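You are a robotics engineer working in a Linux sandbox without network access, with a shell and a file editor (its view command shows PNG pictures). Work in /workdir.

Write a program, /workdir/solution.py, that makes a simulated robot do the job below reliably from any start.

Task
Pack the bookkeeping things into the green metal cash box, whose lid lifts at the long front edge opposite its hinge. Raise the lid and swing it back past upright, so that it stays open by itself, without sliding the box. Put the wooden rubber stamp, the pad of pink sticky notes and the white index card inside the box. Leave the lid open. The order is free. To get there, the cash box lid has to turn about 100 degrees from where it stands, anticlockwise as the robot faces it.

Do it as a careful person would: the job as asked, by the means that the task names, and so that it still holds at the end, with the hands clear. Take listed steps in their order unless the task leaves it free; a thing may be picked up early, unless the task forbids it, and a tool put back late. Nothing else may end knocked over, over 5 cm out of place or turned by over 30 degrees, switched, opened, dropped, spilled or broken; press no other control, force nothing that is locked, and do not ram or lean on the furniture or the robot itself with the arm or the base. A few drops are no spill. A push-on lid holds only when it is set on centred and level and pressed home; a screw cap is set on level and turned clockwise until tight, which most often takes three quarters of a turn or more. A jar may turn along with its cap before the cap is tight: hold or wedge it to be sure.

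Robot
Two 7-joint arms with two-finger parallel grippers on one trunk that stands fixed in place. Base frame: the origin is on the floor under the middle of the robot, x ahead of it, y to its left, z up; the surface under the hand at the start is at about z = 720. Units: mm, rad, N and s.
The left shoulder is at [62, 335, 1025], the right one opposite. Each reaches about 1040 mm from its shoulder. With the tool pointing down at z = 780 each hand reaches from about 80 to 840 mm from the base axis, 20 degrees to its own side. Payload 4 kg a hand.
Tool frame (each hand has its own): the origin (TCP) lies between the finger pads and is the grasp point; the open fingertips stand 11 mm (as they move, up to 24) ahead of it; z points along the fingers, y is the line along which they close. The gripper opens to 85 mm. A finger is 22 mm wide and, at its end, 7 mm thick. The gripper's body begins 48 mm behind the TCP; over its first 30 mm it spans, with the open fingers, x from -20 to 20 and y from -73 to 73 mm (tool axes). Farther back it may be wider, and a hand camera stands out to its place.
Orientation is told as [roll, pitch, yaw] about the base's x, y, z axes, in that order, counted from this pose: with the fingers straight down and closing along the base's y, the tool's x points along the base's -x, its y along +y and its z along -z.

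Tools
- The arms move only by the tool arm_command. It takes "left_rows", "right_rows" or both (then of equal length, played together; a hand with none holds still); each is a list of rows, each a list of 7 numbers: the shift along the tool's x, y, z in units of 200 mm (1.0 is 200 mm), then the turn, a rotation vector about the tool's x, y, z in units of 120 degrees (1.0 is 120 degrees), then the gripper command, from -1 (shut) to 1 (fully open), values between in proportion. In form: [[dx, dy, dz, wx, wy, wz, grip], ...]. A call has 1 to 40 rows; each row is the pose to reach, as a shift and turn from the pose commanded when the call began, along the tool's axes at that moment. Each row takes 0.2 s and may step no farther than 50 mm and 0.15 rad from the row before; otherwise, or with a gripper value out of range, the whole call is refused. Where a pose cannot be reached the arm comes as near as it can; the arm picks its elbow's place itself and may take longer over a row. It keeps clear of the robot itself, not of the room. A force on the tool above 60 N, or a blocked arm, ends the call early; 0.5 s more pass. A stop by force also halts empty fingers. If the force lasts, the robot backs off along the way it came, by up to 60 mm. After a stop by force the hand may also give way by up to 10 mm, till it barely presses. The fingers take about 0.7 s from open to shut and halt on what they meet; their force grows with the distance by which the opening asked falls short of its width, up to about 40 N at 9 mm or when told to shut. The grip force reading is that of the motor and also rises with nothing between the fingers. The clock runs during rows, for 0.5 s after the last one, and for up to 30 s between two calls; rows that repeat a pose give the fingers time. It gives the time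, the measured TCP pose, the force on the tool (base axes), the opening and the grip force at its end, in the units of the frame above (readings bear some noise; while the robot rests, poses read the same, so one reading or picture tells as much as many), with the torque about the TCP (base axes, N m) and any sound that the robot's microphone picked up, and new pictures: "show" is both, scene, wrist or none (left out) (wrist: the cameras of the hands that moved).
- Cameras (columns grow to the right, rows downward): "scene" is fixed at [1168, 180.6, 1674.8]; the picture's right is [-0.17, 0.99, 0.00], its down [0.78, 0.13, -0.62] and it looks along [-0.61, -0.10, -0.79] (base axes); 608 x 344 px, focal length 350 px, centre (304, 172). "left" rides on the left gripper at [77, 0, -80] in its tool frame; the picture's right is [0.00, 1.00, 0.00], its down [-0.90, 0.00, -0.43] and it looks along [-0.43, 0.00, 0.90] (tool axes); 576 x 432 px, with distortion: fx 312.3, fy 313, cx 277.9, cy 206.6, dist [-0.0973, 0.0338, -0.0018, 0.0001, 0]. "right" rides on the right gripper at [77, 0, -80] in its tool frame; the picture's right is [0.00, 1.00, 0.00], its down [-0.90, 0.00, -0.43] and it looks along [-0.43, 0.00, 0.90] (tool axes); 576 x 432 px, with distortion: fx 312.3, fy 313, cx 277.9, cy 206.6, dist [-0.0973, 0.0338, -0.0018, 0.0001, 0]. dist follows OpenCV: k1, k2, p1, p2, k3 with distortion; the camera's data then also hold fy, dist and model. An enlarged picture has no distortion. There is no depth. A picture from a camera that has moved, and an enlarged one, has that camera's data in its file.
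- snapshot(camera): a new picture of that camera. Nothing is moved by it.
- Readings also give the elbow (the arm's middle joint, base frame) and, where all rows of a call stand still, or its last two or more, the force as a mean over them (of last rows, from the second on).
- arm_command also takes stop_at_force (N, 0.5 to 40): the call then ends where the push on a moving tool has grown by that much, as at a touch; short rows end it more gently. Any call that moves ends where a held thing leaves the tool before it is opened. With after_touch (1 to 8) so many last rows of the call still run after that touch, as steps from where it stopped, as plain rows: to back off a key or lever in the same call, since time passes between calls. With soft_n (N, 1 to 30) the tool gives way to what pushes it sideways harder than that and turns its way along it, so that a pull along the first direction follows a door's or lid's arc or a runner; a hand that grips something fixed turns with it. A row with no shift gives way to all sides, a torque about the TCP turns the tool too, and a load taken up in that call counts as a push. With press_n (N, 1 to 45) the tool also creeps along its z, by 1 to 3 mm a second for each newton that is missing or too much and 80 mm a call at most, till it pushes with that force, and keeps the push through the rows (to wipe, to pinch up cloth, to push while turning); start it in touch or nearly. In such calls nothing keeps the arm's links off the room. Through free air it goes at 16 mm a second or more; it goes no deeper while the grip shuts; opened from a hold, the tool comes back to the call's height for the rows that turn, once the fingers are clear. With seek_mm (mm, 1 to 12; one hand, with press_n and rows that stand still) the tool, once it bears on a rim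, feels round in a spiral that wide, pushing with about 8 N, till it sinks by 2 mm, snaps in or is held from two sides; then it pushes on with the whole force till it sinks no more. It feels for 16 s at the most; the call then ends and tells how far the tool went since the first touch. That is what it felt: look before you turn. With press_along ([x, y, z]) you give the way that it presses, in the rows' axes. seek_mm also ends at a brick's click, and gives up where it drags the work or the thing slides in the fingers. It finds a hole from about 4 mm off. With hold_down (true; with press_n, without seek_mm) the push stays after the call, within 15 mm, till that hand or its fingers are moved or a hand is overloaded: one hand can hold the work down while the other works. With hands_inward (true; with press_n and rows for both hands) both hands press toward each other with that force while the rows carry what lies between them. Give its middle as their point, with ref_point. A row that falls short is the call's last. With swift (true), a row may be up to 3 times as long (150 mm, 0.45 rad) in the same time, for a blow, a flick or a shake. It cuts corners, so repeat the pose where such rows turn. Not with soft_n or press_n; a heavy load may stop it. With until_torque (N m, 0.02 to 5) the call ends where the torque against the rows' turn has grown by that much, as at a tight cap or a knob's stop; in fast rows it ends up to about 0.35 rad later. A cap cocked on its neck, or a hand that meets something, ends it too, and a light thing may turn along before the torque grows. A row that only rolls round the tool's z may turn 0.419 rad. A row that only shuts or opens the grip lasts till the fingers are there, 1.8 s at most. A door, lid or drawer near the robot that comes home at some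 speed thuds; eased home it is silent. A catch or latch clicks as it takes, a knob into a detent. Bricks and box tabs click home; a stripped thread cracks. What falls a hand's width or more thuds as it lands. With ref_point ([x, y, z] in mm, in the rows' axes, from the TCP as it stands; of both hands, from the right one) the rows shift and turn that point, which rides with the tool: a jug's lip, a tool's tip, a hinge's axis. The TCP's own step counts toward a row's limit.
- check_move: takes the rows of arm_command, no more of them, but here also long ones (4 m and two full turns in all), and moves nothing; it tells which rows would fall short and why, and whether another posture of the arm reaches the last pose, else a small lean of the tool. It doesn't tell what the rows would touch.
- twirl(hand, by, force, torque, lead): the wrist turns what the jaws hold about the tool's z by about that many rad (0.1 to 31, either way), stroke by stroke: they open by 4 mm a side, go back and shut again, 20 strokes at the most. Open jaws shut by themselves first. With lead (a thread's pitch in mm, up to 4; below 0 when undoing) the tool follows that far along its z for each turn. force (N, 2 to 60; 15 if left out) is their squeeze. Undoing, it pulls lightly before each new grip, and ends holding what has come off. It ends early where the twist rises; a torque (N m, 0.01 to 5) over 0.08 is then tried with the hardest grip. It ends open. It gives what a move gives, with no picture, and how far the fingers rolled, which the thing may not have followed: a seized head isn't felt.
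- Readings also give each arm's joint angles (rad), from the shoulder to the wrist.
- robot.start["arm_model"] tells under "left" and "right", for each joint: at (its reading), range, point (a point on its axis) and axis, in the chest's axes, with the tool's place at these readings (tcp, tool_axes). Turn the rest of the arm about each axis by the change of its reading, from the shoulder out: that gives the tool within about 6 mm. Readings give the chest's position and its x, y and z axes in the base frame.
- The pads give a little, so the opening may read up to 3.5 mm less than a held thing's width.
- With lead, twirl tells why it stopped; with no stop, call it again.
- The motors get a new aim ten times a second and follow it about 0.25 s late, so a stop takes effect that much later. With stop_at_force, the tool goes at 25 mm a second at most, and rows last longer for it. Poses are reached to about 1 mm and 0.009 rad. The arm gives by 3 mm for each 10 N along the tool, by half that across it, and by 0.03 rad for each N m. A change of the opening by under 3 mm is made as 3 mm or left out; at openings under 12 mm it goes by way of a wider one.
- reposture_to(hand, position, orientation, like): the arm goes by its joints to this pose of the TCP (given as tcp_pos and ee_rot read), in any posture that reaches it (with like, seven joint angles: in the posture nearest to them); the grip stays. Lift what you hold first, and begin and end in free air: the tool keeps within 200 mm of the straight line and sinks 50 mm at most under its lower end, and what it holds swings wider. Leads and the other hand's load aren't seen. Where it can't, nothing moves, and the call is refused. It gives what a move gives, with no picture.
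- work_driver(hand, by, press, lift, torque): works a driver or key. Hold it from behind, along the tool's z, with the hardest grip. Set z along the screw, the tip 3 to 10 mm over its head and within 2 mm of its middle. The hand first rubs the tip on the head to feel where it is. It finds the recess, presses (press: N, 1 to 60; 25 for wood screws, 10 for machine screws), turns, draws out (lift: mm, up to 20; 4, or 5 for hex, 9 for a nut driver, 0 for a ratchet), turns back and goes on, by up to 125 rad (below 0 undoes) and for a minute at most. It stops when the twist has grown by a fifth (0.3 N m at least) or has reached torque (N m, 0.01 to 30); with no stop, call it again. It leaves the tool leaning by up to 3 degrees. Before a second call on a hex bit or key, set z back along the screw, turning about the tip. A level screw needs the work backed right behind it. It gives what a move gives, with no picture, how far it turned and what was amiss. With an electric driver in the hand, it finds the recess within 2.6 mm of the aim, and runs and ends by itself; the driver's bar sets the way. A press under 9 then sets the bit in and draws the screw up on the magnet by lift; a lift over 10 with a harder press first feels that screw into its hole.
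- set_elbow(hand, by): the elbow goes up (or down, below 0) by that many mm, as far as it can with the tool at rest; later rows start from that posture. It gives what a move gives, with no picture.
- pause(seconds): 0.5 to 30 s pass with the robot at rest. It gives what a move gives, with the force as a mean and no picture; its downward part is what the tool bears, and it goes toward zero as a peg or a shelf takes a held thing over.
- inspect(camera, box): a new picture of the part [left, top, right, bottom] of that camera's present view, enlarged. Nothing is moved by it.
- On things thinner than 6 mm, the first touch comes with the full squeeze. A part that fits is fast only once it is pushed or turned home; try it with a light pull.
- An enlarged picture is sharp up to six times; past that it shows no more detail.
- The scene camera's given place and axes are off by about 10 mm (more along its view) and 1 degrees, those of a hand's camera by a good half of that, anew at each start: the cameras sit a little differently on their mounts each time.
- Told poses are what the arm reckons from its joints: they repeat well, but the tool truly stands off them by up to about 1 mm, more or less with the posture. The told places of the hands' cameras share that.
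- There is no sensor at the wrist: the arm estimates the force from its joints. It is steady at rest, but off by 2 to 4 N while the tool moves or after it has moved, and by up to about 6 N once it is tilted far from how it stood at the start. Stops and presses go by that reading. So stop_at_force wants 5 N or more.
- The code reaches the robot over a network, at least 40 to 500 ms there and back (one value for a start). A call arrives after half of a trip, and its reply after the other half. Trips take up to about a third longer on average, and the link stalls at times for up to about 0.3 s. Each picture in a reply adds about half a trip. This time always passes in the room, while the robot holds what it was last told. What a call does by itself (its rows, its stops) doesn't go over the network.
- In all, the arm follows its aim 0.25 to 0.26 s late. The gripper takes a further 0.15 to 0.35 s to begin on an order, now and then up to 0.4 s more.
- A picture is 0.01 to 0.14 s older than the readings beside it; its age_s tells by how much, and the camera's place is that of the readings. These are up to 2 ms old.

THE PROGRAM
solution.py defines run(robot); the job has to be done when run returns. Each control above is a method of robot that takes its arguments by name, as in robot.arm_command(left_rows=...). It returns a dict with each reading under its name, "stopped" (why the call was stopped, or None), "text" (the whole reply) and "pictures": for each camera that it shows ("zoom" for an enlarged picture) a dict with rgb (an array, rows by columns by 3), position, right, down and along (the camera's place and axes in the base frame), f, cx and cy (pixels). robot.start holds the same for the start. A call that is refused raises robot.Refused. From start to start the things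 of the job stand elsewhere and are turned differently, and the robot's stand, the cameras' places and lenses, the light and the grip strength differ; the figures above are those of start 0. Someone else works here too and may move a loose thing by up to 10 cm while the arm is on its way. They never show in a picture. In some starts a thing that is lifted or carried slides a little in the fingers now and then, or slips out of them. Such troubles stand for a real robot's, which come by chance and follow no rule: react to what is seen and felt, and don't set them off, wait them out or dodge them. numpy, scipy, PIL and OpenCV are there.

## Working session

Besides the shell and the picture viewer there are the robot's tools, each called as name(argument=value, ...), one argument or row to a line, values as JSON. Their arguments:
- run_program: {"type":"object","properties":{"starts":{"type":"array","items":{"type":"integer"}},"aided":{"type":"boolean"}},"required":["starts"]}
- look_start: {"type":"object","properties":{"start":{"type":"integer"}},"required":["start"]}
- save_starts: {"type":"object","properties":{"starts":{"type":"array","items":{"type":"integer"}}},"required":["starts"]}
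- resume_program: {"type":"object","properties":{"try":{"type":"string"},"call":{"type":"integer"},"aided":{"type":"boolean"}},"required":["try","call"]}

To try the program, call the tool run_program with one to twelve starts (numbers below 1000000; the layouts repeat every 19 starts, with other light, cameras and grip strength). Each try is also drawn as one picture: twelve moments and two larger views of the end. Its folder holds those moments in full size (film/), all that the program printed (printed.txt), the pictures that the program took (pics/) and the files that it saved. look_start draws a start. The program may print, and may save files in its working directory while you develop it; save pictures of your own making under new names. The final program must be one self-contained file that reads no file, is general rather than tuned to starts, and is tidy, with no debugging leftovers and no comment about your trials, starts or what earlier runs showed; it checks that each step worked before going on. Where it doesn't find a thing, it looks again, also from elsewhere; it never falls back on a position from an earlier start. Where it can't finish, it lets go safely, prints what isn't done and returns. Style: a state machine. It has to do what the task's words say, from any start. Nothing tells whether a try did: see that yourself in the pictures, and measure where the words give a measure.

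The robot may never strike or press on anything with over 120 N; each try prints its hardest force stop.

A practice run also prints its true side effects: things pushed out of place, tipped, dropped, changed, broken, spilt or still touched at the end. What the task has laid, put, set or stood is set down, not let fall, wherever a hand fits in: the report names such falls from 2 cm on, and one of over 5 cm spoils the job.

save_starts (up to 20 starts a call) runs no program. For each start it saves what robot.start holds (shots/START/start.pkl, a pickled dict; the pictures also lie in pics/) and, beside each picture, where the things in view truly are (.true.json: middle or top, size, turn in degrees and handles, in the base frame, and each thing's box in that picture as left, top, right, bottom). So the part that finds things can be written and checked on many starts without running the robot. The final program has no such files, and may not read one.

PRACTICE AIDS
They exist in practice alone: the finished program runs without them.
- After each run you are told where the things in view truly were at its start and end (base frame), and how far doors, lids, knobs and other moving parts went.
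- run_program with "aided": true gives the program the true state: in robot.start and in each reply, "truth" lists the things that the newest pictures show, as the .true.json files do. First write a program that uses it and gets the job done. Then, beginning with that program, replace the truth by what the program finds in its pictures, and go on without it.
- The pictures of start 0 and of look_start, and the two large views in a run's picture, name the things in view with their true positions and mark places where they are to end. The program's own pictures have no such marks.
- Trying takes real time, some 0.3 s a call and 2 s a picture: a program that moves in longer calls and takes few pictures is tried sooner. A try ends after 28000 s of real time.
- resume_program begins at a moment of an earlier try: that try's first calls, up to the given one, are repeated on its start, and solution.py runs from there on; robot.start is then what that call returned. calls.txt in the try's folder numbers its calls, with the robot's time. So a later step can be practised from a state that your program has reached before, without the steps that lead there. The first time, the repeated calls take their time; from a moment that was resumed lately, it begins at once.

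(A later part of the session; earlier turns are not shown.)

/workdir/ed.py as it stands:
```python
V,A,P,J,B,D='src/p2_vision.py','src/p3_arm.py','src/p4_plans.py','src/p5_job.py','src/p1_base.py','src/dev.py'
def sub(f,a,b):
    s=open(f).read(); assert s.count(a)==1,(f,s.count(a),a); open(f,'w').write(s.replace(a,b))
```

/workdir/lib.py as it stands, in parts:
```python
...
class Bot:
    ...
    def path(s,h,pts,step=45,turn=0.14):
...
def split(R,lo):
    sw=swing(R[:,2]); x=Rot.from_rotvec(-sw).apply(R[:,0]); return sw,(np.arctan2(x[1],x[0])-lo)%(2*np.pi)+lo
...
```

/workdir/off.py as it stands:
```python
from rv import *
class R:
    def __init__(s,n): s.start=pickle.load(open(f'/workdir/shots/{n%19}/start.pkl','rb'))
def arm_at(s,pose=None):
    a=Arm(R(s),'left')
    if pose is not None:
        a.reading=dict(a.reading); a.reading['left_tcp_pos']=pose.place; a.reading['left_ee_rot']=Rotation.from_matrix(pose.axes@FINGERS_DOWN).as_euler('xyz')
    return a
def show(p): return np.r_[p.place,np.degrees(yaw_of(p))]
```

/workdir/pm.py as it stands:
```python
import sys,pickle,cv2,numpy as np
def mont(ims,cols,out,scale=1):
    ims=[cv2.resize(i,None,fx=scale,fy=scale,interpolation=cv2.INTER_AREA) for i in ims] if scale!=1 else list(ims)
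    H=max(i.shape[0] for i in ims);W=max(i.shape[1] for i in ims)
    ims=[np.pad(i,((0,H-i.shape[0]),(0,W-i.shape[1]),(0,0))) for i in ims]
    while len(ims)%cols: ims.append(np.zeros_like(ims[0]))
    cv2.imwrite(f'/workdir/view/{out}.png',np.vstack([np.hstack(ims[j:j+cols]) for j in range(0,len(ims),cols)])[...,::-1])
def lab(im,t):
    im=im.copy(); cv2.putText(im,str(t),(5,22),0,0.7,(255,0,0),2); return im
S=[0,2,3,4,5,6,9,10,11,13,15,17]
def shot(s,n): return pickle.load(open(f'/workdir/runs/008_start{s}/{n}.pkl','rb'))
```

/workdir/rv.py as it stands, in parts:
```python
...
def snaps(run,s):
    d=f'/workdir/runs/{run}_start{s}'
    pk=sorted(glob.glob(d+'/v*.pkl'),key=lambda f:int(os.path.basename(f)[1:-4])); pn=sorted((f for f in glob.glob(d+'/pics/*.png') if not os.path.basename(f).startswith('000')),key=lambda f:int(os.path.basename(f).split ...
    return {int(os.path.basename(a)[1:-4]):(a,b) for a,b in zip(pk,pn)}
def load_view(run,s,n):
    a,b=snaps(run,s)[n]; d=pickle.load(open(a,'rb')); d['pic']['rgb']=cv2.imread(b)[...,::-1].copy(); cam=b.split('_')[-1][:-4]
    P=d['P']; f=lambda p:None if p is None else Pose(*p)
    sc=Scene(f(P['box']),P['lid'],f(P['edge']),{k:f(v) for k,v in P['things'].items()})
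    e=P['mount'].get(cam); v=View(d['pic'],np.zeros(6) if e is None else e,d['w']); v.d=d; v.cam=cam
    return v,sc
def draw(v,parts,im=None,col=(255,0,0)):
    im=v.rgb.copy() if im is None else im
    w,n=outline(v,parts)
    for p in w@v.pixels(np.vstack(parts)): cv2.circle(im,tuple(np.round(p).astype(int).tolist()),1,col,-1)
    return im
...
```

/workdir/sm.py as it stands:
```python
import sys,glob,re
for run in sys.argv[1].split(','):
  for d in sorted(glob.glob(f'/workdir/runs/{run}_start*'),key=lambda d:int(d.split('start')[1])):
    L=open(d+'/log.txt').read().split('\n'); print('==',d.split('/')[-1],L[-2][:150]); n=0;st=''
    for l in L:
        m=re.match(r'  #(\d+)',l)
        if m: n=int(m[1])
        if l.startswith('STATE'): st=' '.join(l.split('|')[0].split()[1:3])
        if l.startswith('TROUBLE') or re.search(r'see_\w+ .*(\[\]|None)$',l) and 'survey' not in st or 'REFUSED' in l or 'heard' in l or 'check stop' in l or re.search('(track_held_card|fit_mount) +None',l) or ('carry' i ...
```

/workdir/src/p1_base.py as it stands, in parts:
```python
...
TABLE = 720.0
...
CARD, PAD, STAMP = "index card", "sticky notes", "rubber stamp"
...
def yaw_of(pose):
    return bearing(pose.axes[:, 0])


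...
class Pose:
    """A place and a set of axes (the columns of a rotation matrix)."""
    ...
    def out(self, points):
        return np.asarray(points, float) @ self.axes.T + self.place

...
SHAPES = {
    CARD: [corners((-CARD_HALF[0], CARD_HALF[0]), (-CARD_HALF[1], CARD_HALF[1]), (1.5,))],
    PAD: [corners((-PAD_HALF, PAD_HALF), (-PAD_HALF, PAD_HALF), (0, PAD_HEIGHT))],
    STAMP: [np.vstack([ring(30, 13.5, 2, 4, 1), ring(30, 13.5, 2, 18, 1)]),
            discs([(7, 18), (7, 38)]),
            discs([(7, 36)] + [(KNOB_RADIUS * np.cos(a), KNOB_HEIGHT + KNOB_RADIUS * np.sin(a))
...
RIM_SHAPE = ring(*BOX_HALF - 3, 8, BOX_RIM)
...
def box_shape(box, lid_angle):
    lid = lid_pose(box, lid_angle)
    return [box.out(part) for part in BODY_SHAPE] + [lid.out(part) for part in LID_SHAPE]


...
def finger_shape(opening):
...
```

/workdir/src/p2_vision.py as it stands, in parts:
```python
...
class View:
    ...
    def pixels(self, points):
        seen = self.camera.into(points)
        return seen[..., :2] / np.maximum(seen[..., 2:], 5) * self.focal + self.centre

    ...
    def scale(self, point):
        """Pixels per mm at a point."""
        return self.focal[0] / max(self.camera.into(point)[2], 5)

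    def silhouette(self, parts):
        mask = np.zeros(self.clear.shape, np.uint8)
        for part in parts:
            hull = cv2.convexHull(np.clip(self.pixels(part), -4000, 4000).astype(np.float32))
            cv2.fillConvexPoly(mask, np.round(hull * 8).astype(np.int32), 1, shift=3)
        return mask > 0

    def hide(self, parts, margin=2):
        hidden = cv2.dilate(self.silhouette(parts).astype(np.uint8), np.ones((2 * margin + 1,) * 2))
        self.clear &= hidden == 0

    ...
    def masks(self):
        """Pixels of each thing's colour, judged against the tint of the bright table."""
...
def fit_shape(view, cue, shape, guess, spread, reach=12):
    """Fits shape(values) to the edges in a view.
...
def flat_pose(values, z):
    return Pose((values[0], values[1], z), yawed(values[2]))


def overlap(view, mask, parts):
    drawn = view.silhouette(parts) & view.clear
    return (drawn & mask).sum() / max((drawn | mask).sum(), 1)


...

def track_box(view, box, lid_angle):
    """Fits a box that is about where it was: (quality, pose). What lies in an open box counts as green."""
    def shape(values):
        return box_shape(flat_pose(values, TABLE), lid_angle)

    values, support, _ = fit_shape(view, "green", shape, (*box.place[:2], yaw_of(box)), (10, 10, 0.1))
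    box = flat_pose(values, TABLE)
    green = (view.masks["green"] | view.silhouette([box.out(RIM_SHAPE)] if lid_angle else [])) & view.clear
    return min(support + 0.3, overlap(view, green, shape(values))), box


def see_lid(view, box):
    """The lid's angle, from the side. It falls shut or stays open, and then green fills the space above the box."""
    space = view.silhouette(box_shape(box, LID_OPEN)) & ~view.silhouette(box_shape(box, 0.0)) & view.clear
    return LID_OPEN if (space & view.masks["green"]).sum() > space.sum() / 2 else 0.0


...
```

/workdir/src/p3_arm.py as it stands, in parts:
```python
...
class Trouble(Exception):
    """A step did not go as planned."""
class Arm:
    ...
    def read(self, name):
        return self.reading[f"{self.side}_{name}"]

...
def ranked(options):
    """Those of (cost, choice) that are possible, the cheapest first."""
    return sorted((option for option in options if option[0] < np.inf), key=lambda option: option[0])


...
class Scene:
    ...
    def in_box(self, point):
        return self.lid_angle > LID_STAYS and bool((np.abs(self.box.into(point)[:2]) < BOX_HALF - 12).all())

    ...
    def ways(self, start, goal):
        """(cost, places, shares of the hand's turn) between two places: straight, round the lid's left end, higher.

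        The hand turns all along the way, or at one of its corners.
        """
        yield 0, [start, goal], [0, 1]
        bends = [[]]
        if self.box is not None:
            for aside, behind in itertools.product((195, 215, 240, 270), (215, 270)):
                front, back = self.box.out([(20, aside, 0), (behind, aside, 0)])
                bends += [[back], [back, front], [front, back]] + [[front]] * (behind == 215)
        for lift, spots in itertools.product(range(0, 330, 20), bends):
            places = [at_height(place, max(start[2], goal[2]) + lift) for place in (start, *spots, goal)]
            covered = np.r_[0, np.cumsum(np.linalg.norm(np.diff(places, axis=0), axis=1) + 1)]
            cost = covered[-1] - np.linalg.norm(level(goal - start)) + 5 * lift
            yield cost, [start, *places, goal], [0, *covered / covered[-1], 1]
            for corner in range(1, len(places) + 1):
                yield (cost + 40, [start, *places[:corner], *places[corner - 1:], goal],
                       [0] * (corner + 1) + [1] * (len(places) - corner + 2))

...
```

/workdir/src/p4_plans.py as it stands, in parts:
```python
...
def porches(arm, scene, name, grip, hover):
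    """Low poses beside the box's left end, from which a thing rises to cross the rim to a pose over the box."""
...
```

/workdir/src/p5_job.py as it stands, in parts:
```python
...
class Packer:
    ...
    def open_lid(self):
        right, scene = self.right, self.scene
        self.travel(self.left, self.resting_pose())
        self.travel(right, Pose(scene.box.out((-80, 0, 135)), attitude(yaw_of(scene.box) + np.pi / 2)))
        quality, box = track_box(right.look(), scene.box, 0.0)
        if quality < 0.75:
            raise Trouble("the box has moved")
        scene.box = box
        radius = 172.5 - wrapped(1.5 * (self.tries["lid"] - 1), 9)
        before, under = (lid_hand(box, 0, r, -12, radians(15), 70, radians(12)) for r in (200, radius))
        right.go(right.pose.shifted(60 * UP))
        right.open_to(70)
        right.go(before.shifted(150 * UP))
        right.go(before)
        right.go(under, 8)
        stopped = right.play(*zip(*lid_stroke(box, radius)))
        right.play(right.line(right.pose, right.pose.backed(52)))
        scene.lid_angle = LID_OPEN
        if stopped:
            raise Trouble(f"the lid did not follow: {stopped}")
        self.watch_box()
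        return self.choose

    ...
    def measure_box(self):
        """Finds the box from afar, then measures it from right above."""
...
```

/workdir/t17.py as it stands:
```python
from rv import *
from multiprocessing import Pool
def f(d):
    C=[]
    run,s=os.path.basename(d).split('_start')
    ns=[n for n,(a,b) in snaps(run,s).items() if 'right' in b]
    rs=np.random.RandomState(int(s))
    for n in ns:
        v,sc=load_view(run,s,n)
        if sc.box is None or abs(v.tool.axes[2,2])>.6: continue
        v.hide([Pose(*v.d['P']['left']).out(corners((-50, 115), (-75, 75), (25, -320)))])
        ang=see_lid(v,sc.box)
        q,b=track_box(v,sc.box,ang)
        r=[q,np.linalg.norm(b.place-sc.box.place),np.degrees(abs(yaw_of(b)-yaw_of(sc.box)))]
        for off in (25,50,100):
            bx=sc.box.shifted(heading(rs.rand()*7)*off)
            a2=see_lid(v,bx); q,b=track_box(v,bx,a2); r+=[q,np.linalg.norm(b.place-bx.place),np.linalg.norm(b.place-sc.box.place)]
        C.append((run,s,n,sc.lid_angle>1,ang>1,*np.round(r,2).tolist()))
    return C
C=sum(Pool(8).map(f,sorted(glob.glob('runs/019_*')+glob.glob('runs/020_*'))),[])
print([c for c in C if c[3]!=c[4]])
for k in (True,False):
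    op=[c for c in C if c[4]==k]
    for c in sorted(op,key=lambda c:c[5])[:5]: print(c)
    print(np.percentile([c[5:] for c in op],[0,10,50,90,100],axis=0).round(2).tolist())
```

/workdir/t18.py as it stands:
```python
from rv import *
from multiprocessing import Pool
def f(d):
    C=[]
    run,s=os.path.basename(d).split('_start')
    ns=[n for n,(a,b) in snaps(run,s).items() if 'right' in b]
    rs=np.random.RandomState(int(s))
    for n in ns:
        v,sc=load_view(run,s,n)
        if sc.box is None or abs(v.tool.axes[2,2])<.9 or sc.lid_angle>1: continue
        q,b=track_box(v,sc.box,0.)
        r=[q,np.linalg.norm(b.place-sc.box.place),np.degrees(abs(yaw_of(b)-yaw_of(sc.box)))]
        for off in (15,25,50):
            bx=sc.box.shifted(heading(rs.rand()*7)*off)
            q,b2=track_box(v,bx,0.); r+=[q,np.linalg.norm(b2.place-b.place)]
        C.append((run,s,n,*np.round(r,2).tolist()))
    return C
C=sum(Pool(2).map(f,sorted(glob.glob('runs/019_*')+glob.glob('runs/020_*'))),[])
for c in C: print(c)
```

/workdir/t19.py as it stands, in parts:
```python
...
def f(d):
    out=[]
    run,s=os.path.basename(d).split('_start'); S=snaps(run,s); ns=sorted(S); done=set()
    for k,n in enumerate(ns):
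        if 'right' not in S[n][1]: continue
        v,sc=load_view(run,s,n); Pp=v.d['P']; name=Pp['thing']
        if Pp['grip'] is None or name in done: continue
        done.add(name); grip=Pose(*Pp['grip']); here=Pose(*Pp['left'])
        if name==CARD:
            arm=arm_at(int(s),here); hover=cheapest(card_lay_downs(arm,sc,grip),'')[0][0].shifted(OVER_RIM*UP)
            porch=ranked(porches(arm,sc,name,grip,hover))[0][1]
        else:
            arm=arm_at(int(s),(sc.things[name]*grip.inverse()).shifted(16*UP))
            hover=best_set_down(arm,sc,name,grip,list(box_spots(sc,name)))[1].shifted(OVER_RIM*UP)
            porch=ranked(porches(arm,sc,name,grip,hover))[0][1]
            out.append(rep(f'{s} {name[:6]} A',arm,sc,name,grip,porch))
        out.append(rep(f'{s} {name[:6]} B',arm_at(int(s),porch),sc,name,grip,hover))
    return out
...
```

```bash
cd /workdir && python3 - <<'EOF'
from ed import *
sub(V,'''    values, support, _ = fit_shape(view, "green", shape, (*box.place[:2], yaw_of(box)), (10, 10, 0.1))
''','''    values = (*box.place[:2], yaw_of(box))
    for reach in (30 * view.scale(box.place), 12):
        values, support, _ = fit_shape(view, "green", shape, values, (20, 20, 0.1), reach)
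''')
sub(V,'min(support + 0.3, overlap','min(support + 0.2, overlap')
sub('t19.py',"porch=ranked(porches(arm,sc,name,grip,hover))[0][1]\n            out","pp=ranked(porches(arm,sc,name,grip,hover))\n            if not pp: out.append(f'{s} {name[:6]} noporch'); continue\n            porch=pp[0][1]\n            out")
EOF
python3 t18.py | cut -c1-120 | head -24; python3 t17.py; python3 t19.py
```

```text
('019', '12', 19, 0.88, 0.83, 0.3, 0.88, 0.0, 0.88, 0.0, 0.83, 6.73)
('019', '13', 18, 0.85, 8.53, 0.42, 0.85, 0.0, 0.85, 0.05, 0.63, 51.27)
('019', '15', 24, 0.87, 1.54, 0.15, 0.87, 0.0, 0.87, 0.0, 0.2, 50.59)
('019', '16', 54, 0.84, 2.2, 0.14, 0.79, 7.36, 0.38, 13.81, 0.32, 29.53)
('019', '17', 86, 0.9, 0.6, 0.2, 0.9, 0.0, 0.9, 0.0, 0.2, 50.33)
('019', '18', 83, 0.9, 8.86, 0.06, 0.95, 7.89, 0.38, 23.94, 0.9, 0.0)
('020', '19', 19, 0.87, 0.71, 0.16, 0.87, 0.0, 0.87, 0.0, 0.87, 0.0)
('020', '20', 19, 0.84, 3.01, 0.05, 0.84, 0.0, 0.84, 0.0, 0.84, 0.0)
('020', '21', 57, 0.8, 8.56, 0.15, 0.8, 0.0, 0.8, 0.0, 0.8, 0.0)
('020', '22', 18, 0.93, 2.42, 0.16, 0.93, 0.0, 0.93, 0.0, 0.93, 0.0)
('020', '23', 18, 0.9, 2.61, 0.19, 0.9, 0.0, 0.9, 0.0, 0.65, 51.41)
('020', '24', 56, 0.81, 7.35, 0.18, 0.81, 0.03, 0.81, 0.0, 0.2, 42.67)
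('020', '25', 22, 0.91, 0.87, 0.11, 0.91, 0.0, 0.91, 0.0, 0.52, 33.39)
('020', '26', 18, 0.84, 11.19, 0.07, 0.84, 0.0, 0.34, 28.57, 0.72, 43.08)
('020', '27', 21, 0.84, 7.0, 0.38, 0.84, 0.01, 0.84, 0.4, 0.49, 35.29)
('020', '28', 21, 0.87, 1.33, 0.02, 0.87, 0.0, 0.87, 0.0, 0.2, 49.4)
('020', '29', 50, 0.83, 1.32, 0.08, 0.83, 0.0, 0.83, 0.0, 0.2, 49.77)
('020', '30', 53, 0.88, 2.91, 0.08, 0.88, 0.0, 0.83, 7.28, 0.88, 0.02)
[('020', '30', 224, np.False_, np.True_, 0.73, 9.96, 0.36, 0.73, 16.45, 9.96, 0.73, 41.01, 9.96, 0.48, 101.01, 26.0)]
('020', '25', 94, np.True_, np.True_, 0.62, 3.28, 0.44, 0.62, 25.11, 3.28, 0.62, 47.27, 3.28, 0.62, 103.03, 3.28)
('020', '25', 34, np.True_, np.True_, 0.66, 2.92, 0.27, 0.66, 27.84, 2.92, 0.45, 23.29, 41.93, 0.66, 102.19, 2.91)
('020', '25', 72, np.True_, np.True_, 0.67, 3.51, 0.78, 0.67, 26.89, 3.51, 0.5, 22.04, 38.28, 0.44, 6.77, 93.64)
('020', '25', 52, np.True_, np.True_, 0.68, 3.37, 0.53, 0.68, 21.7, 3.37, 0.68, 50.05, 3.37, 0.49, 39.43, 63.38)
('020', '25', 212, np.True_, np.True_, 0.71, 3.02, 0.36, 0.71, 22.03, 3.02, 0.5, 28.69, 32.01, 0.3, 15.06, 111.19)
[[0.62, 0.33, 0.0, 0.62, 16.45, 0.33, 0.37, 4.46, 0.33, 0.12, 0.0, 0.19], [0.8, 1.43, 0.08, 0.8, 20.92, 1.42, 0.49, 26.16, 1.46, 0.2, 11.88, 3.38], [0.96, 3.74, 0.34, 0.96, 24.73, 3.74, 0.96, 49.11, 4.15, 0.48, 50.06, 74.86], [0.97, 7.36, 0.92, 0.97, 29.12, 7.38, 0.97, 53.68, 33.72, 0.94, 100.77, 152.58], [0.98, 10.05, 2.59, 0.98, 34.49, 10.05, 0.98, 55.3, 52.13, 0.97, 103.99, 164.14]]
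('019', '17', 7, np.False_, False, 0.82, 3.18, 0.98, 0.82, 26.26, 3.17, 0.82, 46.95, 3.18, 0.2, 0.0, 100.0)
('020', '22', 7, np.False_, False, 0.86, 4.52, 0.0, 0.86, 21.07, 4.52, 0.86, 53.38, 4.52, 0.24, 15.32, 102.54)
('020', '25', 6, np.False_, False, 0.89, 4.21, 0.12, 0.89, 25.49, 4.21, 0.89, 46.17, 4.21, 0.31, 23.13, 77.31)
('020', '23', 6, np.False_, False, 0.9, 5.4, 0.19, 0.9, 26.47, 5.4, 0.56, 27.92, 51.31, 0.39, 21.02, 114.88)
('020', '27', 7, np.False_, False, 0.91, 12.01, 0.4, 0.91, 31.23, 12.01, 0.91, 52.22, 12.01, 0.45, 45.9, 84.8)
[[0.82, 0.3, 0.0, 0.82, 19.02, 0.23, 0.47, 20.73, 0.3, 0.15, 0.0, 46.08], [0.88, 1.09, 0.04, 0.88, 20.21, 1.09, 0.47, 21.31, 1.09, 0.22, 16.7, 51.64], [0.95, 4.52, 0.19, 0.95, 25.31, 4.52, 0.91, 46.95, 5.83, 0.41, 37.15, 95.11], [0.95, 8.44, 0.62, 0.95, 28.56, 8.44, 0.95, 52.42, 69.46, 0.57, 53.35, 129.22], [0.97, 12.01, 0.98, 0.97, 31.23, 12.01, 0.95, 53.38, 71.31, 0.61, 85.58, 165.88]]
12 index  B len 302 z 131 in 109 room 14 n 12 tw -117 -115 cpu 0.0
13 index  B len 313 z 119 in 131 room 19 n 11 tw -135 -135 cpu 0.1
15 index  B len 298 z 125 in 125 room 14 n 12 tw -139 -139 cpu 0.0
16 index  B len 293 z 131 in 111 room 13 n 12 tw -116 -115 cpu 0.0
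17 index  B len 283 z 126 in 127 room 16 n 13 tw -126 -125 cpu 0.0
18 index  B len 297 z 124 in 120 room 14 n 12 tw -135 -135 cpu 0.0
19 index  B len 301 z 130 in 102 room 14 n 12 tw -107 -105 cpu 0.0
20 index  B len 300 z 124 in 121 room 14 n 12 tw -135 -135 cpu 0.0
21 index  B len 301 z 123 in 120 room 13 n 12 tw -135 -135 cpu 0.0
22 index  B len 298 z 123 in 118 room 14 n 12 tw -135 -135 cpu 0.0
23 index  B len 313 z 119 in 137 room 17 n 11 tw -135 -135 cpu 0.1
24 index  B len 305 z 131 in 107 room 14 n 12 tw -116 -115 cpu 0.0
25 index  B len 294 z 103 in 133 room 13 n 11 tw -135 -135 cpu 0.0
26 index  B len 288 z 131 in 112 room 19 n 13 tw -116 -115 cpu 0.1
27 index  B len 480 z 201 in 128 room 14 n 17 tw -135 -135 cpu 1.2
28 index  B len 287 z 100 in 135 room 15 n 14 tw -135 -135 cpu 0.0
29 index  B len 314 z 119 in 132 room 19 n 11 tw -135 -135 cpu 0.1
30 index  B len 484 z 199 in 127 room 12 n 17 tw -135 -135 cpu 1.8
12 rubber A len 381 z 57 in 84 room 15 n 16 tw -68 -41 cpu 0.2
13 rubber A len 335 z 57 in 79 room 18 n 15 tw 23 32 cpu 0.1
15 rubber A len 81 z 57 in 83 room 17 n 11 tw -45 14 cpu 0.0
16 rubber A len 39 z 57 in 79 room 25 n 7 tw -90 -135 cpu 0.0
17 rubber A len 408 z 57 in 81 room 14 n 17 tw -45 45 cpu 0.1
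18 rubber A len 428 z 57 in 79 room 18 n 18 tw 0 45 cpu 0.2
19 rubber A len 451 z 57 in 76 room 16 n 19 tw 45 41 cpu 0.2
20 rubber A len 382 z 57 in 82 room 15 n 16 tw 67 29 cpu 0.2
21 rubber A len 431 z 57 in 81 room 16 n 31 tw -45 -134 cpu 0.8
22 rubber A len 407 z 57 in 77 room 16 n 17 tw 45 38 cpu 0.2
23 rubber A len 415 z 57 in 82 room 17 n 17 tw -90 -145 cpu 0.1
24 rubber A len 340 z 57 in 37 room 13 n 14 tw -68 -137 cpu 0.0
25 rubber A len 416 z 57 in 53 room 16 n 17 tw -45 -109 cpu 0.6
26 rubber A len 572 z 57 in 25 room 20 n 22 tw -68 -51 cpu 3.5
27 rubber A len 430 z 57 in 57 room 15 n 18 tw 0 -14 cpu 0.7
28 rubber A len 427 z 57 in 80 room 13 n 18 tw -68 -146 cpu 0.3
29 rubber A len 258 z 57 in 83 room 16 n 12 tw 45 44 cpu 0.1
30 rubber A len 410 z 57 in 83 room 18 n 17 tw 0 45 cpu 0.2
12 rubber B len 130 z 112 in 139 room 19 n 6 tw -41 -41 cpu 0.0
13 rubber B len 176 z 112 in 116 room 22 n 7 tw 32 32 cpu 0.0
15 rubber B len 185 z 112 in 108 room 22 n 8 tw 14 14 cpu 0.0
16 rubber B len 180 z 112 in 117 room 22 n 8 tw -135 -135 cpu 0.0
17 rubber B len 180 z 112 in 115 room 22 n 8 tw 45 45 cpu 0.0
18 rubber B len 180 z 112 in 114 room 22 n 8 tw 45 45 cpu 0.0
19 rubber B len 180 z 112 in 112 room 22 n 8 tw 41 41 cpu 0.0
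20 rubber B len 195 z 112 in 97 room 11 n 8 tw 29 29 cpu 0.1
21 rubber B len 180 z 112 in 116 room 22 n 8 tw -134 -134 cpu 0.0
22 rubber B len 180 z 112 in 112 room 22 n 8 tw 38 38 cpu 0.0
23 rubber B len 180 z 112 in 117 room 22 n 8 tw -145 -145 cpu 0.0
24 rubber B len 180 z 112 in 115 room 22 n 8 tw -137 -137 cpu 0.0
25 rubber B len 175 z 112 in 114 room 22 n 7 tw -109 -109 cpu 0.0
26 rubber B len 132 z 112 in 135 room 21 n 6 tw -51 -51 cpu 0.0
27 rubber B len 154 z 112 in 128 room 22 n 7 tw -14 -14 cpu 0.0
28 rubber B len 176 z 112 in 116 room 22 n 7 tw -146 -146 cpu 0.0
29 rubber B len 180 z 112 in 118 room 22 n 8 tw 44 44 cpu 0.0
30 rubber B len 180 z 112 in 118 room 22 n 8 tw 45 45 cpu 0.0
12 sticky A len 158 z 21 in 86 room 17 n 7 tw -179 -135 cpu 0.0
13 sticky A len 255 z 21 in 79 room 14 n 12 tw -150 -135 cpu 0.1
15 sticky A len 429 z 101 in 41 room 4 n 26 tw -3 -135 cpu 2.6
17 sticky A len 263 z 21 in 80 room 14 n 39 tw 45 -135 cpu 0.4
18 sticky A len 274 z 21 in 79 room 13 n 39 tw 45 -135 cpu 0.4
19 sticky A len 218 z 21 in 33 room 13 n 14 tw -41 -135 cpu 0.0
20 sticky A len 274 z 21 in 36 room 18 n 13 tw -50 -135 cpu 0.0
21 sticky A len 332 z 21 in 43 room 19 n 36 tw 17 -135 cpu 0.2
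22 sticky A len 35 z 21 in 75 room 18 n 4 tw -114 -135 cpu 0.0
23 sticky A len 77 z 21 in 80 room 18 n 4 tw -109 -135 cpu 0.0
24 sticky A len 182 z 21 in 50 room 13 n 33 tw 25 -135 cpu 0.1
25 sticky A len 115 z 21 in 53 room 18 n 27 tw 1 -135 cpu 0.2
26 sticky A len 259 z 21 in 56 room 18 n 31 tw -7 -135 cpu 0.6
27 sticky A len 300 z 21 in 54 room 14 n 36 tw 22 -135 cpu 0.2
28 sticky A len 45 z 21 in 43 room 18 n 3 tw -117 -135 cpu 0.0
29 sticky A len 502 z 101 in 81 room 14 n 35 tw -29 -135 cpu 2.8
30 sticky A len 74 z 21 in 73 room 18 n 9 tw -74 -135 cpu 0.0
12 sticky B len 246 z 76 in 86 room 18 n 10 tw -135 -135 cpu 0.0
13 sticky B len 246 z 76 in 86 room 18 n 10 tw -135 -135 cpu 0.0
15 sticky B len 326 z 96 in 49 room 4 n 12 tw -135 -135 cpu 0.1
17 sticky B len 236 z 76 in 84 room 18 n 10 tw -135 -135 cpu 0.0
18 sticky B len 246 z 76 in 85 room 18 n 10 tw -135 -135 cpu 0.0
19 sticky B len 246 z 76 in 85 room 18 n 10 tw -135 -135 cpu 0.0
20 sticky B len 246 z 76 in 87 room 18 n 10 tw -135 -135 cpu 0.0
21 sticky B len 235 z 76 in 86 room 18 n 10 tw -135 -135 cpu 0.0
22 sticky B len 246 z 76 in 85 room 18 n 10 tw -135 -135 cpu 0.0
23 sticky B len 246 z 76 in 87 room 18 n 10 tw -135 -135 cpu 0.0
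24 sticky B len 246 z 76 in 84 room 18 n 10 tw -135 -135 cpu 0.0
25 sticky B len 236 z 76 in 83 room 18 n 10 tw -135 -135 cpu 0.0
26 sticky B len 246 z 76 in 86 room 18 n 10 tw -135 -135 cpu 0.0
27 sticky B len 246 z 76 in 86 room 18 n 10 tw -135 -135 cpu 0.0
28 sticky B len 246 z 76 in 86 room 18 n 10 tw -135 -135 cpu 0.0
29 sticky B len 246 z 76 in 86 room 18 n 10 tw -135 -135 cpu 0.0
30 sticky B len 246 z 76 in 88 room 18 n 10 tw -135 -135 cpu 0.0
16 sticky noporch
```

```bash
cd /workdir && python3 - <<'EOF'
from ed import *
s=open(V).read()
a=s.index('def track_box('); b=s.index('def see_lid(')
s=s[:a]+'''def track_box(view, box, lid_angle):
    """Fits a box that is about where it was: (quality, pose). What lies in an open box counts as green."""
    def shape(values):
        return box_shape(flat_pose(values, TABLE), lid_angle)

    def fit(reach):
        values, support, _ = fit_shape(view, "green", shape, (*box.place[:2], yaw_of(box)), (10, 10, 0.1), reach)
        pose = flat_pose(values, TABLE)
        green = (view.masks["green"] | view.silhouette([pose.out(RIM_SHAPE)] if lid_angle else [])) & view.clear
        return min(support + 0.25, overlap(view, green, shape(values))), pose

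    return max(map(fit, (12, 30 * view.scale(box.place))), key=lambda result: result[0])


'''+s[b:]
open(V,'w').write(s)
sub(A,'''                front, back = self.box.out([(20, aside, 0), (behind, aside, 0)])
                bends += [[back], [back, front], [front, back]] + [[front]] * (behind == 215)
''','''                front, back = self.box.out([(20, aside, 0), (behind, aside, 0)])
                bends += [[back], [back, front], [front, back]]
            bends += [[self.box.out((x, y, 0))] for x in (-30, 20) for y in (140, 195, 240)]
''')
EOF
python3 t18.py | cut -c1-120 | head -24; python3 t17.py | tail -13; python3 t19.py | grep -E "index|^(15|29) st"
```

```text
('019', '12', 19, 0.88, 0.83, 0.3, 0.88, 0.03, 0.88, 0.2, 0.84, 67.16)
('019', '13', 18, 0.9, 1.16, 0.3, 0.9, 0.12, 0.85, 7.39, 0.65, 48.33)
('019', '15', 24, 0.87, 1.48, 0.1, 0.87, 0.05, 0.87, 0.03, 0.25, 50.64)
('019', '16', 54, 0.84, 2.2, 0.14, 0.79, 7.36, 0.48, 17.76, 0.42, 29.5)
('019', '17', 86, 0.9, 0.56, 0.2, 0.9, 0.08, 0.9, 0.02, 0.25, 50.3)
('019', '18', 83, 0.95, 1.64, 0.19, 0.9, 7.85, 0.52, 1.3, 0.89, 7.93)
('020', '19', 19, 0.87, 0.71, 0.16, 0.87, 0.09, 0.87, 0.32, 0.87, 0.23)
('020', '20', 19, 0.84, 3.01, 0.05, 0.84, 0.01, 0.84, 0.03, 0.84, 0.05)
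('020', '21', 57, 0.85, 1.25, 0.17, 0.8, 7.28, 0.8, 7.29, 0.8, 7.27)
('020', '22', 18, 0.93, 2.41, 0.16, 0.93, 0.03, 0.93, 0.07, 0.93, 0.18)
('020', '23', 18, 0.9, 2.6, 0.2, 0.9, 0.03, 0.89, 0.11, 0.76, 39.94)
('020', '24', 56, 0.86, 0.12, 0.22, 0.81, 7.44, 0.81, 7.44, 0.25, 50.08)
('020', '25', 22, 0.91, 0.86, 0.11, 0.91, 0.09, 0.91, 0.03, 0.64, 44.28)
('020', '26', 18, 0.89, 4.45, 0.2, 0.89, 0.08, 0.43, 27.71, 0.66, 53.44)
('020', '27', 21, 0.88, 6.92, 0.5, 0.88, 0.66, 0.88, 2.02, 0.69, 41.61)
('020', '28', 21, 0.87, 1.3, 0.0, 0.87, 0.01, 0.87, 0.01, 0.25, 49.41)
('020', '29', 50, 0.83, 1.3, 0.08, 0.83, 0.14, 0.83, 0.18, 0.25, 49.77)
('020', '30', 53, 0.88, 2.91, 0.08, 0.88, 0.05, 0.81, 16.45, 0.43, 12.86)
[('020', '30', 224, np.False_, np.True_, 0.79, 10.0, 0.3, 0.79, 16.28, 10.1, 0.8, 40.63, 10.25, 0.45, 85.51, 47.16)]
('020', '25', 94, np.True_, np.True_, 0.69, 3.16, 0.25, 0.68, 25.09, 3.22, 0.7, 47.18, 3.4, 0.75, 101.63, 1.93)
('020', '25', 72, np.True_, np.True_, 0.72, 3.5, 0.78, 0.71, 26.77, 3.44, 0.54, 21.37, 47.65, 0.49, 5.83, 94.78)
('020', '25', 34, np.True_, np.True_, 0.73, 3.0, 0.05, 0.75, 27.39, 2.48, 0.5, 22.25, 41.35, 0.7, 81.99, 18.3)
('020', '25', 52, np.True_, np.True_, 0.73, 3.34, 0.52, 0.74, 21.6, 3.46, 0.74, 49.85, 3.29, 0.54, 39.15, 63.64)
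('020', '25', 212, np.True_, np.True_, 0.76, 3.01, 0.36, 0.76, 21.94, 3.1, 0.51, 25.88, 39.23, 0.35, 14.68, 111.17)
[[0.69, 0.19, 0.0, 0.68, 16.28, 0.09, 0.33, 3.33, 0.4, 0.12, 0.0, 1.93], [0.86, 1.46, 0.06, 0.84, 20.86, 1.39, 0.53, 21.54, 1.76, 0.2, 5.48, 7.4], [0.97, 3.58, 0.3, 0.97, 24.44, 3.57, 0.96, 47.92, 4.62, 0.5, 39.54, 83.52], [0.97, 7.02, 0.88, 0.97, 28.81, 7.23, 0.97, 53.16, 40.96, 0.74, 93.66, 140.91], [0.98, 10.0, 2.48, 0.98, 34.37, 10.1, 0.98, 55.04, 51.36, 0.97, 101.83, 159.42]]
('019', '17', 7, np.False_, False, 0.82, 2.98, 1.07, 0.82, 25.89, 2.68, 0.82, 46.65, 3.49, 0.25, 0.0, 100.0)
('020', '22', 7, np.False_, False, 0.86, 4.5, 0.0, 0.86, 20.96, 4.64, 0.86, 53.19, 4.35, 0.24, 13.96, 103.66)
('020', '25', 6, np.False_, False, 0.89, 4.23, 0.13, 0.89, 25.34, 4.25, 0.89, 46.01, 4.37, 0.35, 8.07, 96.48)
('020', '23', 6, np.False_, False, 0.9, 5.34, 0.21, 0.9, 26.23, 5.38, 0.56, 27.62, 50.43, 0.46, 17.78, 87.33)
('020', '27', 7, np.False_, False, 0.91, 11.95, 0.39, 0.91, 31.14, 11.93, 0.91, 52.07, 11.96, 0.43, 43.98, 94.09)
[[0.82, 0.24, 0.0, 0.82, 18.89, 0.18, 0.47, 20.53, 0.64, 0.24, 0.0, 49.9], [0.88, 0.88, 0.03, 0.88, 20.12, 0.73, 0.47, 21.15, 1.17, 0.25, 4.06, 52.16], [0.95, 4.5, 0.21, 0.95, 25.01, 4.64, 0.91, 46.65, 5.88, 0.44, 21.13, 87.33], [0.95, 8.35, 0.63, 0.95, 28.46, 8.48, 0.95, 52.22, 69.24, 0.57, 48.13, 100.73], [0.97, 11.95, 1.07, 0.97, 31.14, 11.93, 0.96, 53.19, 71.14, 0.6, 52.83, 107.63]]
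12 index  B len 302 z 131 in 109 room 14 n 12 tw -117 -115 cpu 0.1
13 index  B len 313 z 119 in 131 room 19 n 11 tw -135 -135 cpu 0.2
15 index  B len 298 z 125 in 125 room 14 n 12 tw -139 -139 cpu 0.1
16 index  B len 293 z 131 in 111 room 13 n 12 tw -116 -115 cpu 0.0
17 index  B len 283 z 126 in 127 room 16 n 13 tw -126 -125 cpu 0.1
18 index  B len 297 z 124 in 120 room 14 n 12 tw -135 -135 cpu 0.1
19 index  B len 301 z 130 in 102 room 14 n 12 tw -107 -105 cpu 0.0
20 index  B len 300 z 124 in 121 room 14 n 12 tw -135 -135 cpu 0.1
21 index  B len 301 z 123 in 120 room 13 n 12 tw -135 -135 cpu 0.1
22 index  B len 298 z 123 in 118 room 14 n 12 tw -135 -135 cpu 0.1
23 index  B len 313 z 119 in 137 room 17 n 11 tw -135 -135 cpu 0.2
24 index  B len 305 z 131 in 107 room 14 n 12 tw -116 -115 cpu 0.1
25 index  B len 294 z 103 in 133 room 13 n 11 tw -135 -135 cpu 0.0
26 index  B len 288 z 131 in 112 room 19 n 13 tw -116 -115 cpu 0.1
27 index  B len 349 z 121 in 125 room 20 n 13 tw -135 -135 cpu 0.2
28 index  B len 287 z 100 in 135 room 15 n 14 tw -135 -135 cpu 0.1
29 index  B len 314 z 119 in 132 room 19 n 11 tw -135 -135 cpu 0.2
30 index  B len 354 z 119 in 124 room 17 n 13 tw -135 -135 cpu 0.2
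15 sticky A len 429 z 101 in 41 room 4 n 26 tw -3 -135 cpu 2.8
29 sticky A len 502 z 101 in 81 room 14 n 35 tw -29 -135 cpu 2.9
15 sticky B len 299 z 76 in 49 room 4 n 12 tw -135 -135 cpu 0.0
29 sticky B len 246 z 76 in 86 room 18 n 10 tw -135 -135 cpu 0.0
```

```bash
cd /workdir && python3 - <<'EOF'
from ed import *
sub(J,'''        if quality < 0.75:
            raise Trouble("the box has moved")
''','''        if quality < 0.75 or np.linalg.norm(box.place - scene.box.place) > 12:
            self.measure_box()
            raise Trouble("the box has moved")
''')
EOF
python3 lg.py 020 21 112 170; echo; python3 lg.py 020 26 30 50; echo;  python3 lg.py 020 19 105 122
```

```text
 #113 arm_ l n=3 [703,288.9,799.2] F [0.2,0.1,0.2] w 84.8 0.1
 #114 snap left 
 see_card [(0.99,[683.1,300.3,720,138.7],1.0)]
 #115 arm_ l n=3 [702.6,288.4,798.9] F [0.1,0.2,-0.1] w 16.5 0.1
 #116 arm_ l n=2 [702.7,287.8,756.6] F [0.9,-1,-0.1] w 16.5 0.1
 #117 arm_ l n=12 stop_at [702.2,288.4,746.9] F [0.7,0.1,1.3] w 16.5 0.1 stopped in row 9 (left hand): the force on the tool changed by as much as was asked; the commanded pose now lies on the rows line,as far along as the tool got
 #118 arm_ l n=2 press_n [701.9,288.9,746.6] F [1.7,-3.2,9] w 16.8 1.1
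 #119 arm_ l n=6 [699.3,292.2,788.6] F [0.3,-0.3,-1.9] w 16.5 0.0
 #121 arm_ l n=7 [625,307.8,839.4] F [-0.9,-0.6,-2.1] w 85.1 0.2
 #122 snap left  T:card [682,301,721],-41,0
 see_card [(1,[680.5,303.3,720,138.8],1.0)]
 see_table_edge [669.6 314.1 720 135.1]
STATE pinch_card card 
 #124 arm_ l n=14 [503.9,264.9,1005.4] F [0,-0.1,-1.6] w 85.1 0.0
 #125 arm_ l n=1 [503.2,264,1004] F [0.3,1.2,-1.3] w 85.1 0.0
 #126 repo l n=0 [603.9,429,999.7] F [2.3,-0.5,-1.3] w 85.1 0.0
 #128 arm_ l n=3 [603.4,429.3,999.7] F [2.4,-0.5,-1.4] w 29.7 0.0
 #129 arm_ l n=5 [579.7,386.8,841.5] F [1.2,-1.4,-1.1] w 29.7 0.0
 #130 arm_ l n=3 [580,387.6,722.1] F [0.9,-1.3,-2.6] w 29.7 0.0
 #131 arm_ l n=20 stop_at [641.2,336.3,722.1] F [2.4,-2,-1.4] w 29.7 0.0
 #132 arm_ l n=3 [641,336.6,722] F [2.4,-2,-1.4] w 0.0 17.1
 #133 arm_ l n=3 [641.1,336.6,722] F [2.4,-1.9,-1.4] w 30.0 0.1
 #134 arm_ l n=4 [580.7,387.9,722.3] F [1.4,-1.5,-1.3] w 30.0 0.1
 #135 arm_ l n=6 [580.3,387.3,842.1] F [0.1,-0.3,-1] w 30.0 0.1
TROUBLE pinch_card the fingers missed the card
STATE recover card 
 #136 paus l n=0 [580.1,387.1,841.9] F [0,-0.5,-1.2] w 30.0 0.1
 #137 arm_ l n=5 [580.1,386.9,931.7] F [-0.1,-0.1,-0.9] w 30.0 0.1
 #139 arm_ l n=8 [602.8,264.6,1005.6] F [0.6,-0.3,-1.4] w 85.1 0.0
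 #140 repo l n=0 [503.3,264.1,1004.4] F [-0.9,0.5,-0.4] w 85.1 0.1
 #141 snap right  T:card [663,208,721],-41,0
 track_box (0.25,[518.7,-256.6,720,44.9],-0.0)
 track_box (0.79,[521.6,-253.6,720,45.4],105.0)
STATE locate card 
 #143 arm_ l n=14 [627,305.3,839.3] F [-0.2,1.2,-2.3] w 85.1 0.0
 #144 snap left 
 see_card [(0.99,[662.4,210.2,720,138.9],1.0)]
 #146 arm_ l n=3 [610.7,222.3,838] F [1.3,0.3,-1.4] w 85.1 0.0
 #147 arm_ l n=1 [610.5,221,838.5] F [1.1,0.4,-1.4] w 85.1 0.2
 #148 snap left 
 see_card [(0.99,[662.8,209.6,720,138.8],1.0)]
 see_table_edge [614.4 257.8 720 135.1]
STATE slide_card card 
 #150 arm_ l n=3 [682.7,195.1,798.5] F [0.6,0.6,-1.4] w 85.1 0.0
 #151 snap left 
 see_card [(0.95,[663,208.9,720,138.8],1.0)]
 #152 arm_ l n=3 [682.7,195,798.9] F [0.6,0.7,-1.2] w 15.7 0.3
 #153 arm_ l n=2 [682.9,195.7,756.3] F [0.9,1.6,-1.1] w 16.0 0.0
 #154 arm_ l n=12 stop_at [682.8,195.9,747.4] F [-0.5,1.2,0.1] w 16.0 0.0 stopped in row 9 (left hand): the force on the tool changed by as much as was asked; the commanded pose now lies on the rows line,as far along as the tool got
 #155 arm_ l n=19 press_n [650.4,229.3,746.6] F [5,-4.2,13.3] w 17.1 2.0
 #156 arm_ l n=6 [644,234.3,783] F [0.7,1.4,-2] w 16.0 0.1
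 #158 arm_ l n=7 [574,253.3,838.1] F [-0.5,0.8,-1.8] w 85.1 0.0
 #159 snap left  T:card [626,244,721],-40,0
 see_card [(1,[624.9,246,720,140.2],1.0)]
 see_table_edge [613.2 257.6 720 135.1]
STATE pinch_card card 
 #161 arm_ l n=13 [502.7,264.4,1004.9] F [-0.5,0.3,-2] w 85.1 0.0
 #162 repo l n=0 [604.1,429.5,1000] F [2.6,-2.2,-2.1] w 85.1 0.0
 #164 arm_ l n=3 [604.1,429.5,1000.1] F [2.3,-1.3,-2] w 29.7 0.0
 #165 arm_ l n=6 [522.3,330.8,842.4] F [0.8,-1.9,-1.6] w 29.7 0.0
 #166 arm_ l n=4 [523.8,331.7,720.9] F [1.3,-0.9,-0.2] w 29.7 0.1
 #167 arm_ l n=21 stop_at [585.1,279.2,722.3] F [0.7,-0.7,-0.4] w 29.7 0.2
 #168 arm_ l n=3 [584.9,279.5,722.4] F [0.8,-0.7,-0.4] w 2.5 15.2
 #169 arm_ l n=3 [584.7,279.5,744.2] F [2.5,-1.8,-2.4] w 2.5 15.1
 #170 arm_ l n=5 [627.3,237.4,801.1] F [1.7,0.3,-2] w 2.5 15.0
STATE lay_card card 
 carry card len 434 z 58.0 72.0 72.0 inside 71.0 twist [-130 -135.] cpu 0.0

 #31 arm_ l n=10 [424.1,109.3,838.7] F [-1.3,-0.1,0.6] w 85.1 0.1
 #32 snap left 
 see_solid pad [(0.98,[469,82.3,720,65.5],1.0)]
STATE grasp pad 
 #34 arm_ l n=4 [468.5,81.9,826.6] F [-0.8,-0.1,0.9] w 85.1 0.1
 #35 snap left 
 see_solid pad [(0.99,[468.9,82.1,720,65.5],1.0)]
 #37 arm_ l n=2 [470.3,81.4,782] F [0.3,-0.9,0.8] w 85.1 0.0
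 #38 arm_ l n=1 [468.5,82.1,781.6] F [-0.2,-0.9,0.4] w 85.1 0.1
 #39 snap left 
 see_solid pad [(0.99,[469.2,81.8,720,65.5],1.0)]
 #40 arm_ l n=3 [468.7,82.1,781.7] F [-0.1,-1,0.3] w 85.1 0.1
 #41 arm_ l n=1 [469,82.4,766.2] F [0.7,0,1.3] w 85.1 0.0
 #42 arm_ l n=8 stop_at [469.2,81.9,736] F [-0.4,-1.7,1.8] w 85.1 0.1
 #43 arm_ l n=3 [470.9,79.1,743.7] F [-0.9,-0.7,13.1] w 0.0 17.3
TROUBLE grasp the fingers did not close on the pad
STATE recover pad 
 #44 paus l n=0 [470.9,79.1,743.7] F [-1.1,-1.1,12.7] w 0.0 17.0
 #45 arm_ l n=5 [469,81.4,827.3] F [-1.5,-0.7,-0.5] w 0.0 17.1
 #46 snap right  T:pad [540,50,725],-113,0
 track_box (0.23,[483.3,-219.2,720,44.1],-0.0)
 track_box (0.65,[485.3,-217.3,720,45.6],105.0)
STATE locate pad 
 #48 arm_ l n=7 [425.2,110.1,838.1] F [0.6,0.2,-0.1] w 85.1 0.0
 #49 snap left 
 see_solid pad [(0.99,[540.6,50.9,720,67.2],1.0)]

 #105 arm_ l n=3 [699.6,459,721.3] F [2.2,1.3,0.4] w 2.4 31.4
 #106 arm_ l n=3 [699.8,457.7,744.5] F [3.3,1.6,-1.1] w 2.4 31.9
 #107 arm_ l n=5 [742,416.9,801] F [0.4,0,-0.3] w 2.4 32.3
STATE lay_card card 
 carry card len 570 z 61.0 80.0 80.0 inside 69.0 twist [-134 -107.] cpu 0.0
 #109 arm_ l n=20 [368.7,-37.2,842.7] F [1.4,1.8,0.9] w 2.4 32.0
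 #110 arm_ l n=1 [371,-37.5,842.9] F [1.1,1.8,1.7] w 2.4 32.1
 #111 snap right  T:card [394,-41,802],105,61
 track_box (0.24,[519.8,-187.6,720,45.1],-0.0)
 track_box (0.69,[522.3,-185.2,720,45.8],105.0)
 carry card len 300 z 80.0 130.0 130.0 inside 102.0 twist [-107 -105.] cpu 0.1
 #113 arm_ l n=12 [546,-198.5,886.2] F [-0.1,2.2,1.4] w 2.4 32.1
 #114 snap right  T:card [575,-208,851],110,50
 track_held_card None
 #115 arm_ l n=1 [545.8,-198.5,887.4] F [0.9,1,1.1] w 2.4 32.2
 #116 arm_ l n=14 stop_at [547.1,-198.4,819.7] F [1.5,-0.6,3.1] w 2.4 31.7
 #117 arm_ l n=13 [487.4,-183.9,784] F [1.3,1.1,2.6] w 70.0 0.1
 #118 arm_ l n=4 [471.3,-180.1,813.1] F [2.3,0,-0.2] w 70.0 0.1
 #119 arm_ l n=4 [471.9,-180,880] F [0.2,0.5,0] w 70.0 0.0
 #121 arm_ l n=25 [600.1,264.5,1006] F [0.9,-0.7,1.1] w 84.7 0.2
 #122 arm_ l n=1 [599.9,266.2,1004.6] F [0.8,-1.2,1.5] w 84.7 0.0
```

```bash
cd /workdir && python3 sm.py 019,020 | grep -E "==|held" | grep -B1 held | cut -c1-100; cat > t20.py <<'EOF'
from rv import *
ims=[]
for d in sorted(glob.glob('runs/019_*')+glob.glob('runs/020_*')):
    run,s=os.path.basename(d).split('_start'); S=snaps(run,s)
    for n in S:
        if 'right' not in S[n][1]: continue
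        v,sc=load_view(run,s,n); Pp=v.d['P']
        if Pp['grip'] is None or Pp['thing']!=CARD: continue
        left=Pose(*Pp['left']); card=left*Pose(*Pp['grip'])
        if not sc.in_box(left.place): continue
        v.hide([left.out(part) for part in finger_shape(0)], 4)
        sh=lambda x:[(card * flat_pose(x, 0)).out(SHAPES[CARD][0])]
        val,sup,vis=fit_shape(v,CARD,sh,(0,0,0),(15,15,.3),20)
        print(s,n,val[:2],round(np.degrees(val[2]),1),round(sup,2),round(vis,2))
        if min(sup,vis)<.8:
            im=v.rgb.copy(); im[~v.clear]//=2
            im=draw(v,sh(val),draw(v,sh((0,0,0)),im,(0,0,255)))
            c=v.pixels(card.place).astype(int); im=im[max(0,c[1]-100):c[1]+100,c[0]-130:c[0]+130]
            ims.append(lab(cv2.resize(im,(520,400)),f'{s}#{n}'))
mont(ims[:6],3,'a',1)
EOF
rm -f view/a.png; python3 t20.py
```

```text
== 020_start19 END cpu 17.585962305 {'box': 1, 'survey': 1, 'lid': 1, 'sticky notes': 1, 'index card
   114 lay_card index |  track_held_card None
--
== 020_start22 END cpu 18.260161823 {'box': 1, 'survey': 1, 'lid': 1, 'sticky notes': 2, 'recover': 
   46 set_down sticky | TROUBLE set_down the left arm stopped: stopped in row 9 (left hand): the hel
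== 020_start23 END cpu 26.924273118 {'box': 1, 'survey': 1, 'lid': 1, 'sticky notes': 4, 'recover': 
   45 set_down sticky | TROUBLE set_down the left arm stopped: stopped in row 16 (left hand): the he
   66 set_down sticky | TROUBLE set_down the left arm stopped: stopped in row 20 (left hand): the he
   85 grasp sticky | TROUBLE grasp the left arm stopped: stopped in row 3 (left hand): the held thin
== 020_start24 END cpu 29.834513979 {'box': 1, 'survey': 1, ('park', 'sticky notes'): 1, 'recover': 
   42 set_down sticky | TROUBLE set_down the left arm stopped: stopped in row 5 (left hand): the hel
   83 set_down sticky | TROUBLE set_down the left arm stopped: stopped in row 7 (left hand): the hel
   106 set_down sticky | TROUBLE set_down the left arm stopped: stopped in row 11 (left hand): the h
   171 lay_card index |  track_held_card None
== 020_start25 END cpu 28.550071434 {'box': 1, 'survey': 1, 'lid': 1, 'sticky notes': 4, 'recover': 
   50 set_down sticky | TROUBLE set_down the left arm stopped: stopped in row 5 (left hand): the hel
   69 set_down sticky | TROUBLE set_down the left arm stopped: stopped in row 11 (left hand): the he
   91 set_down sticky | TROUBLE set_down the left arm stopped: stopped in row 10 (left hand): the he
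== 020_start26 END cpu 21.948708364 {'box': 1, 'survey': 1, 'lid': 1, 'sticky notes': 3, 'recover': 
   65 set_down sticky | TROUBLE set_down the left arm stopped: stopped in row 20 (left hand): the he
--
== 020_start29 END cpu 25.10188938 {'box': 1, 'survey': 1, ('park', 'rubber stamp'): 1, 'lid': 1, 's
   77 set_down sticky | TROUBLE set_down the left arm stopped: stopped in row 5 (left hand): the hel
12 103 [-2.   0.1] -2.1 0.96 0.64
13 92 [ 2.6 -1.9] -0.1 0.72 0.84
15 109 [-3.   2.3] 0.4 0.95 0.74
16 151 [-0.7 -4.9] -1.5 1.0 0.66
17 187 [ 1.4 -0.7] -0.7 0.85 0.71
18 178 [1.3 2.1] 0.1 0.95 0.71
19 114 [ 1.4 -7.4] -2.9 0.97 0.57
20 105 [-2.1 -4.2] -2.2 0.94 0.7
21 177 [-2.2 -0.5] 0.3 0.82 0.72
22 122 [-4.8 -2. ] 0.8 0.88 0.74
23 162 [-0.7 -1.8] 3.5 0.98 0.77
24 171 [-0.9  0.3] -1.5 1.0 0.59
25 168 [-0.6 -2.4] -1.3 0.7 0.78
26 130 [-3.4 -6.4] -3.6 0.9 0.74
27 105 [ 0.4 -1.2] 0.3 0.65 0.77
28 105 [ 2.1 -6.5] 5.1 0.83 0.77
29 150 [ 1.3 -4.5] -0.5 0.74 0.84
30 133 [-3.1 -2.1] 0.3 1.0 0.77
```

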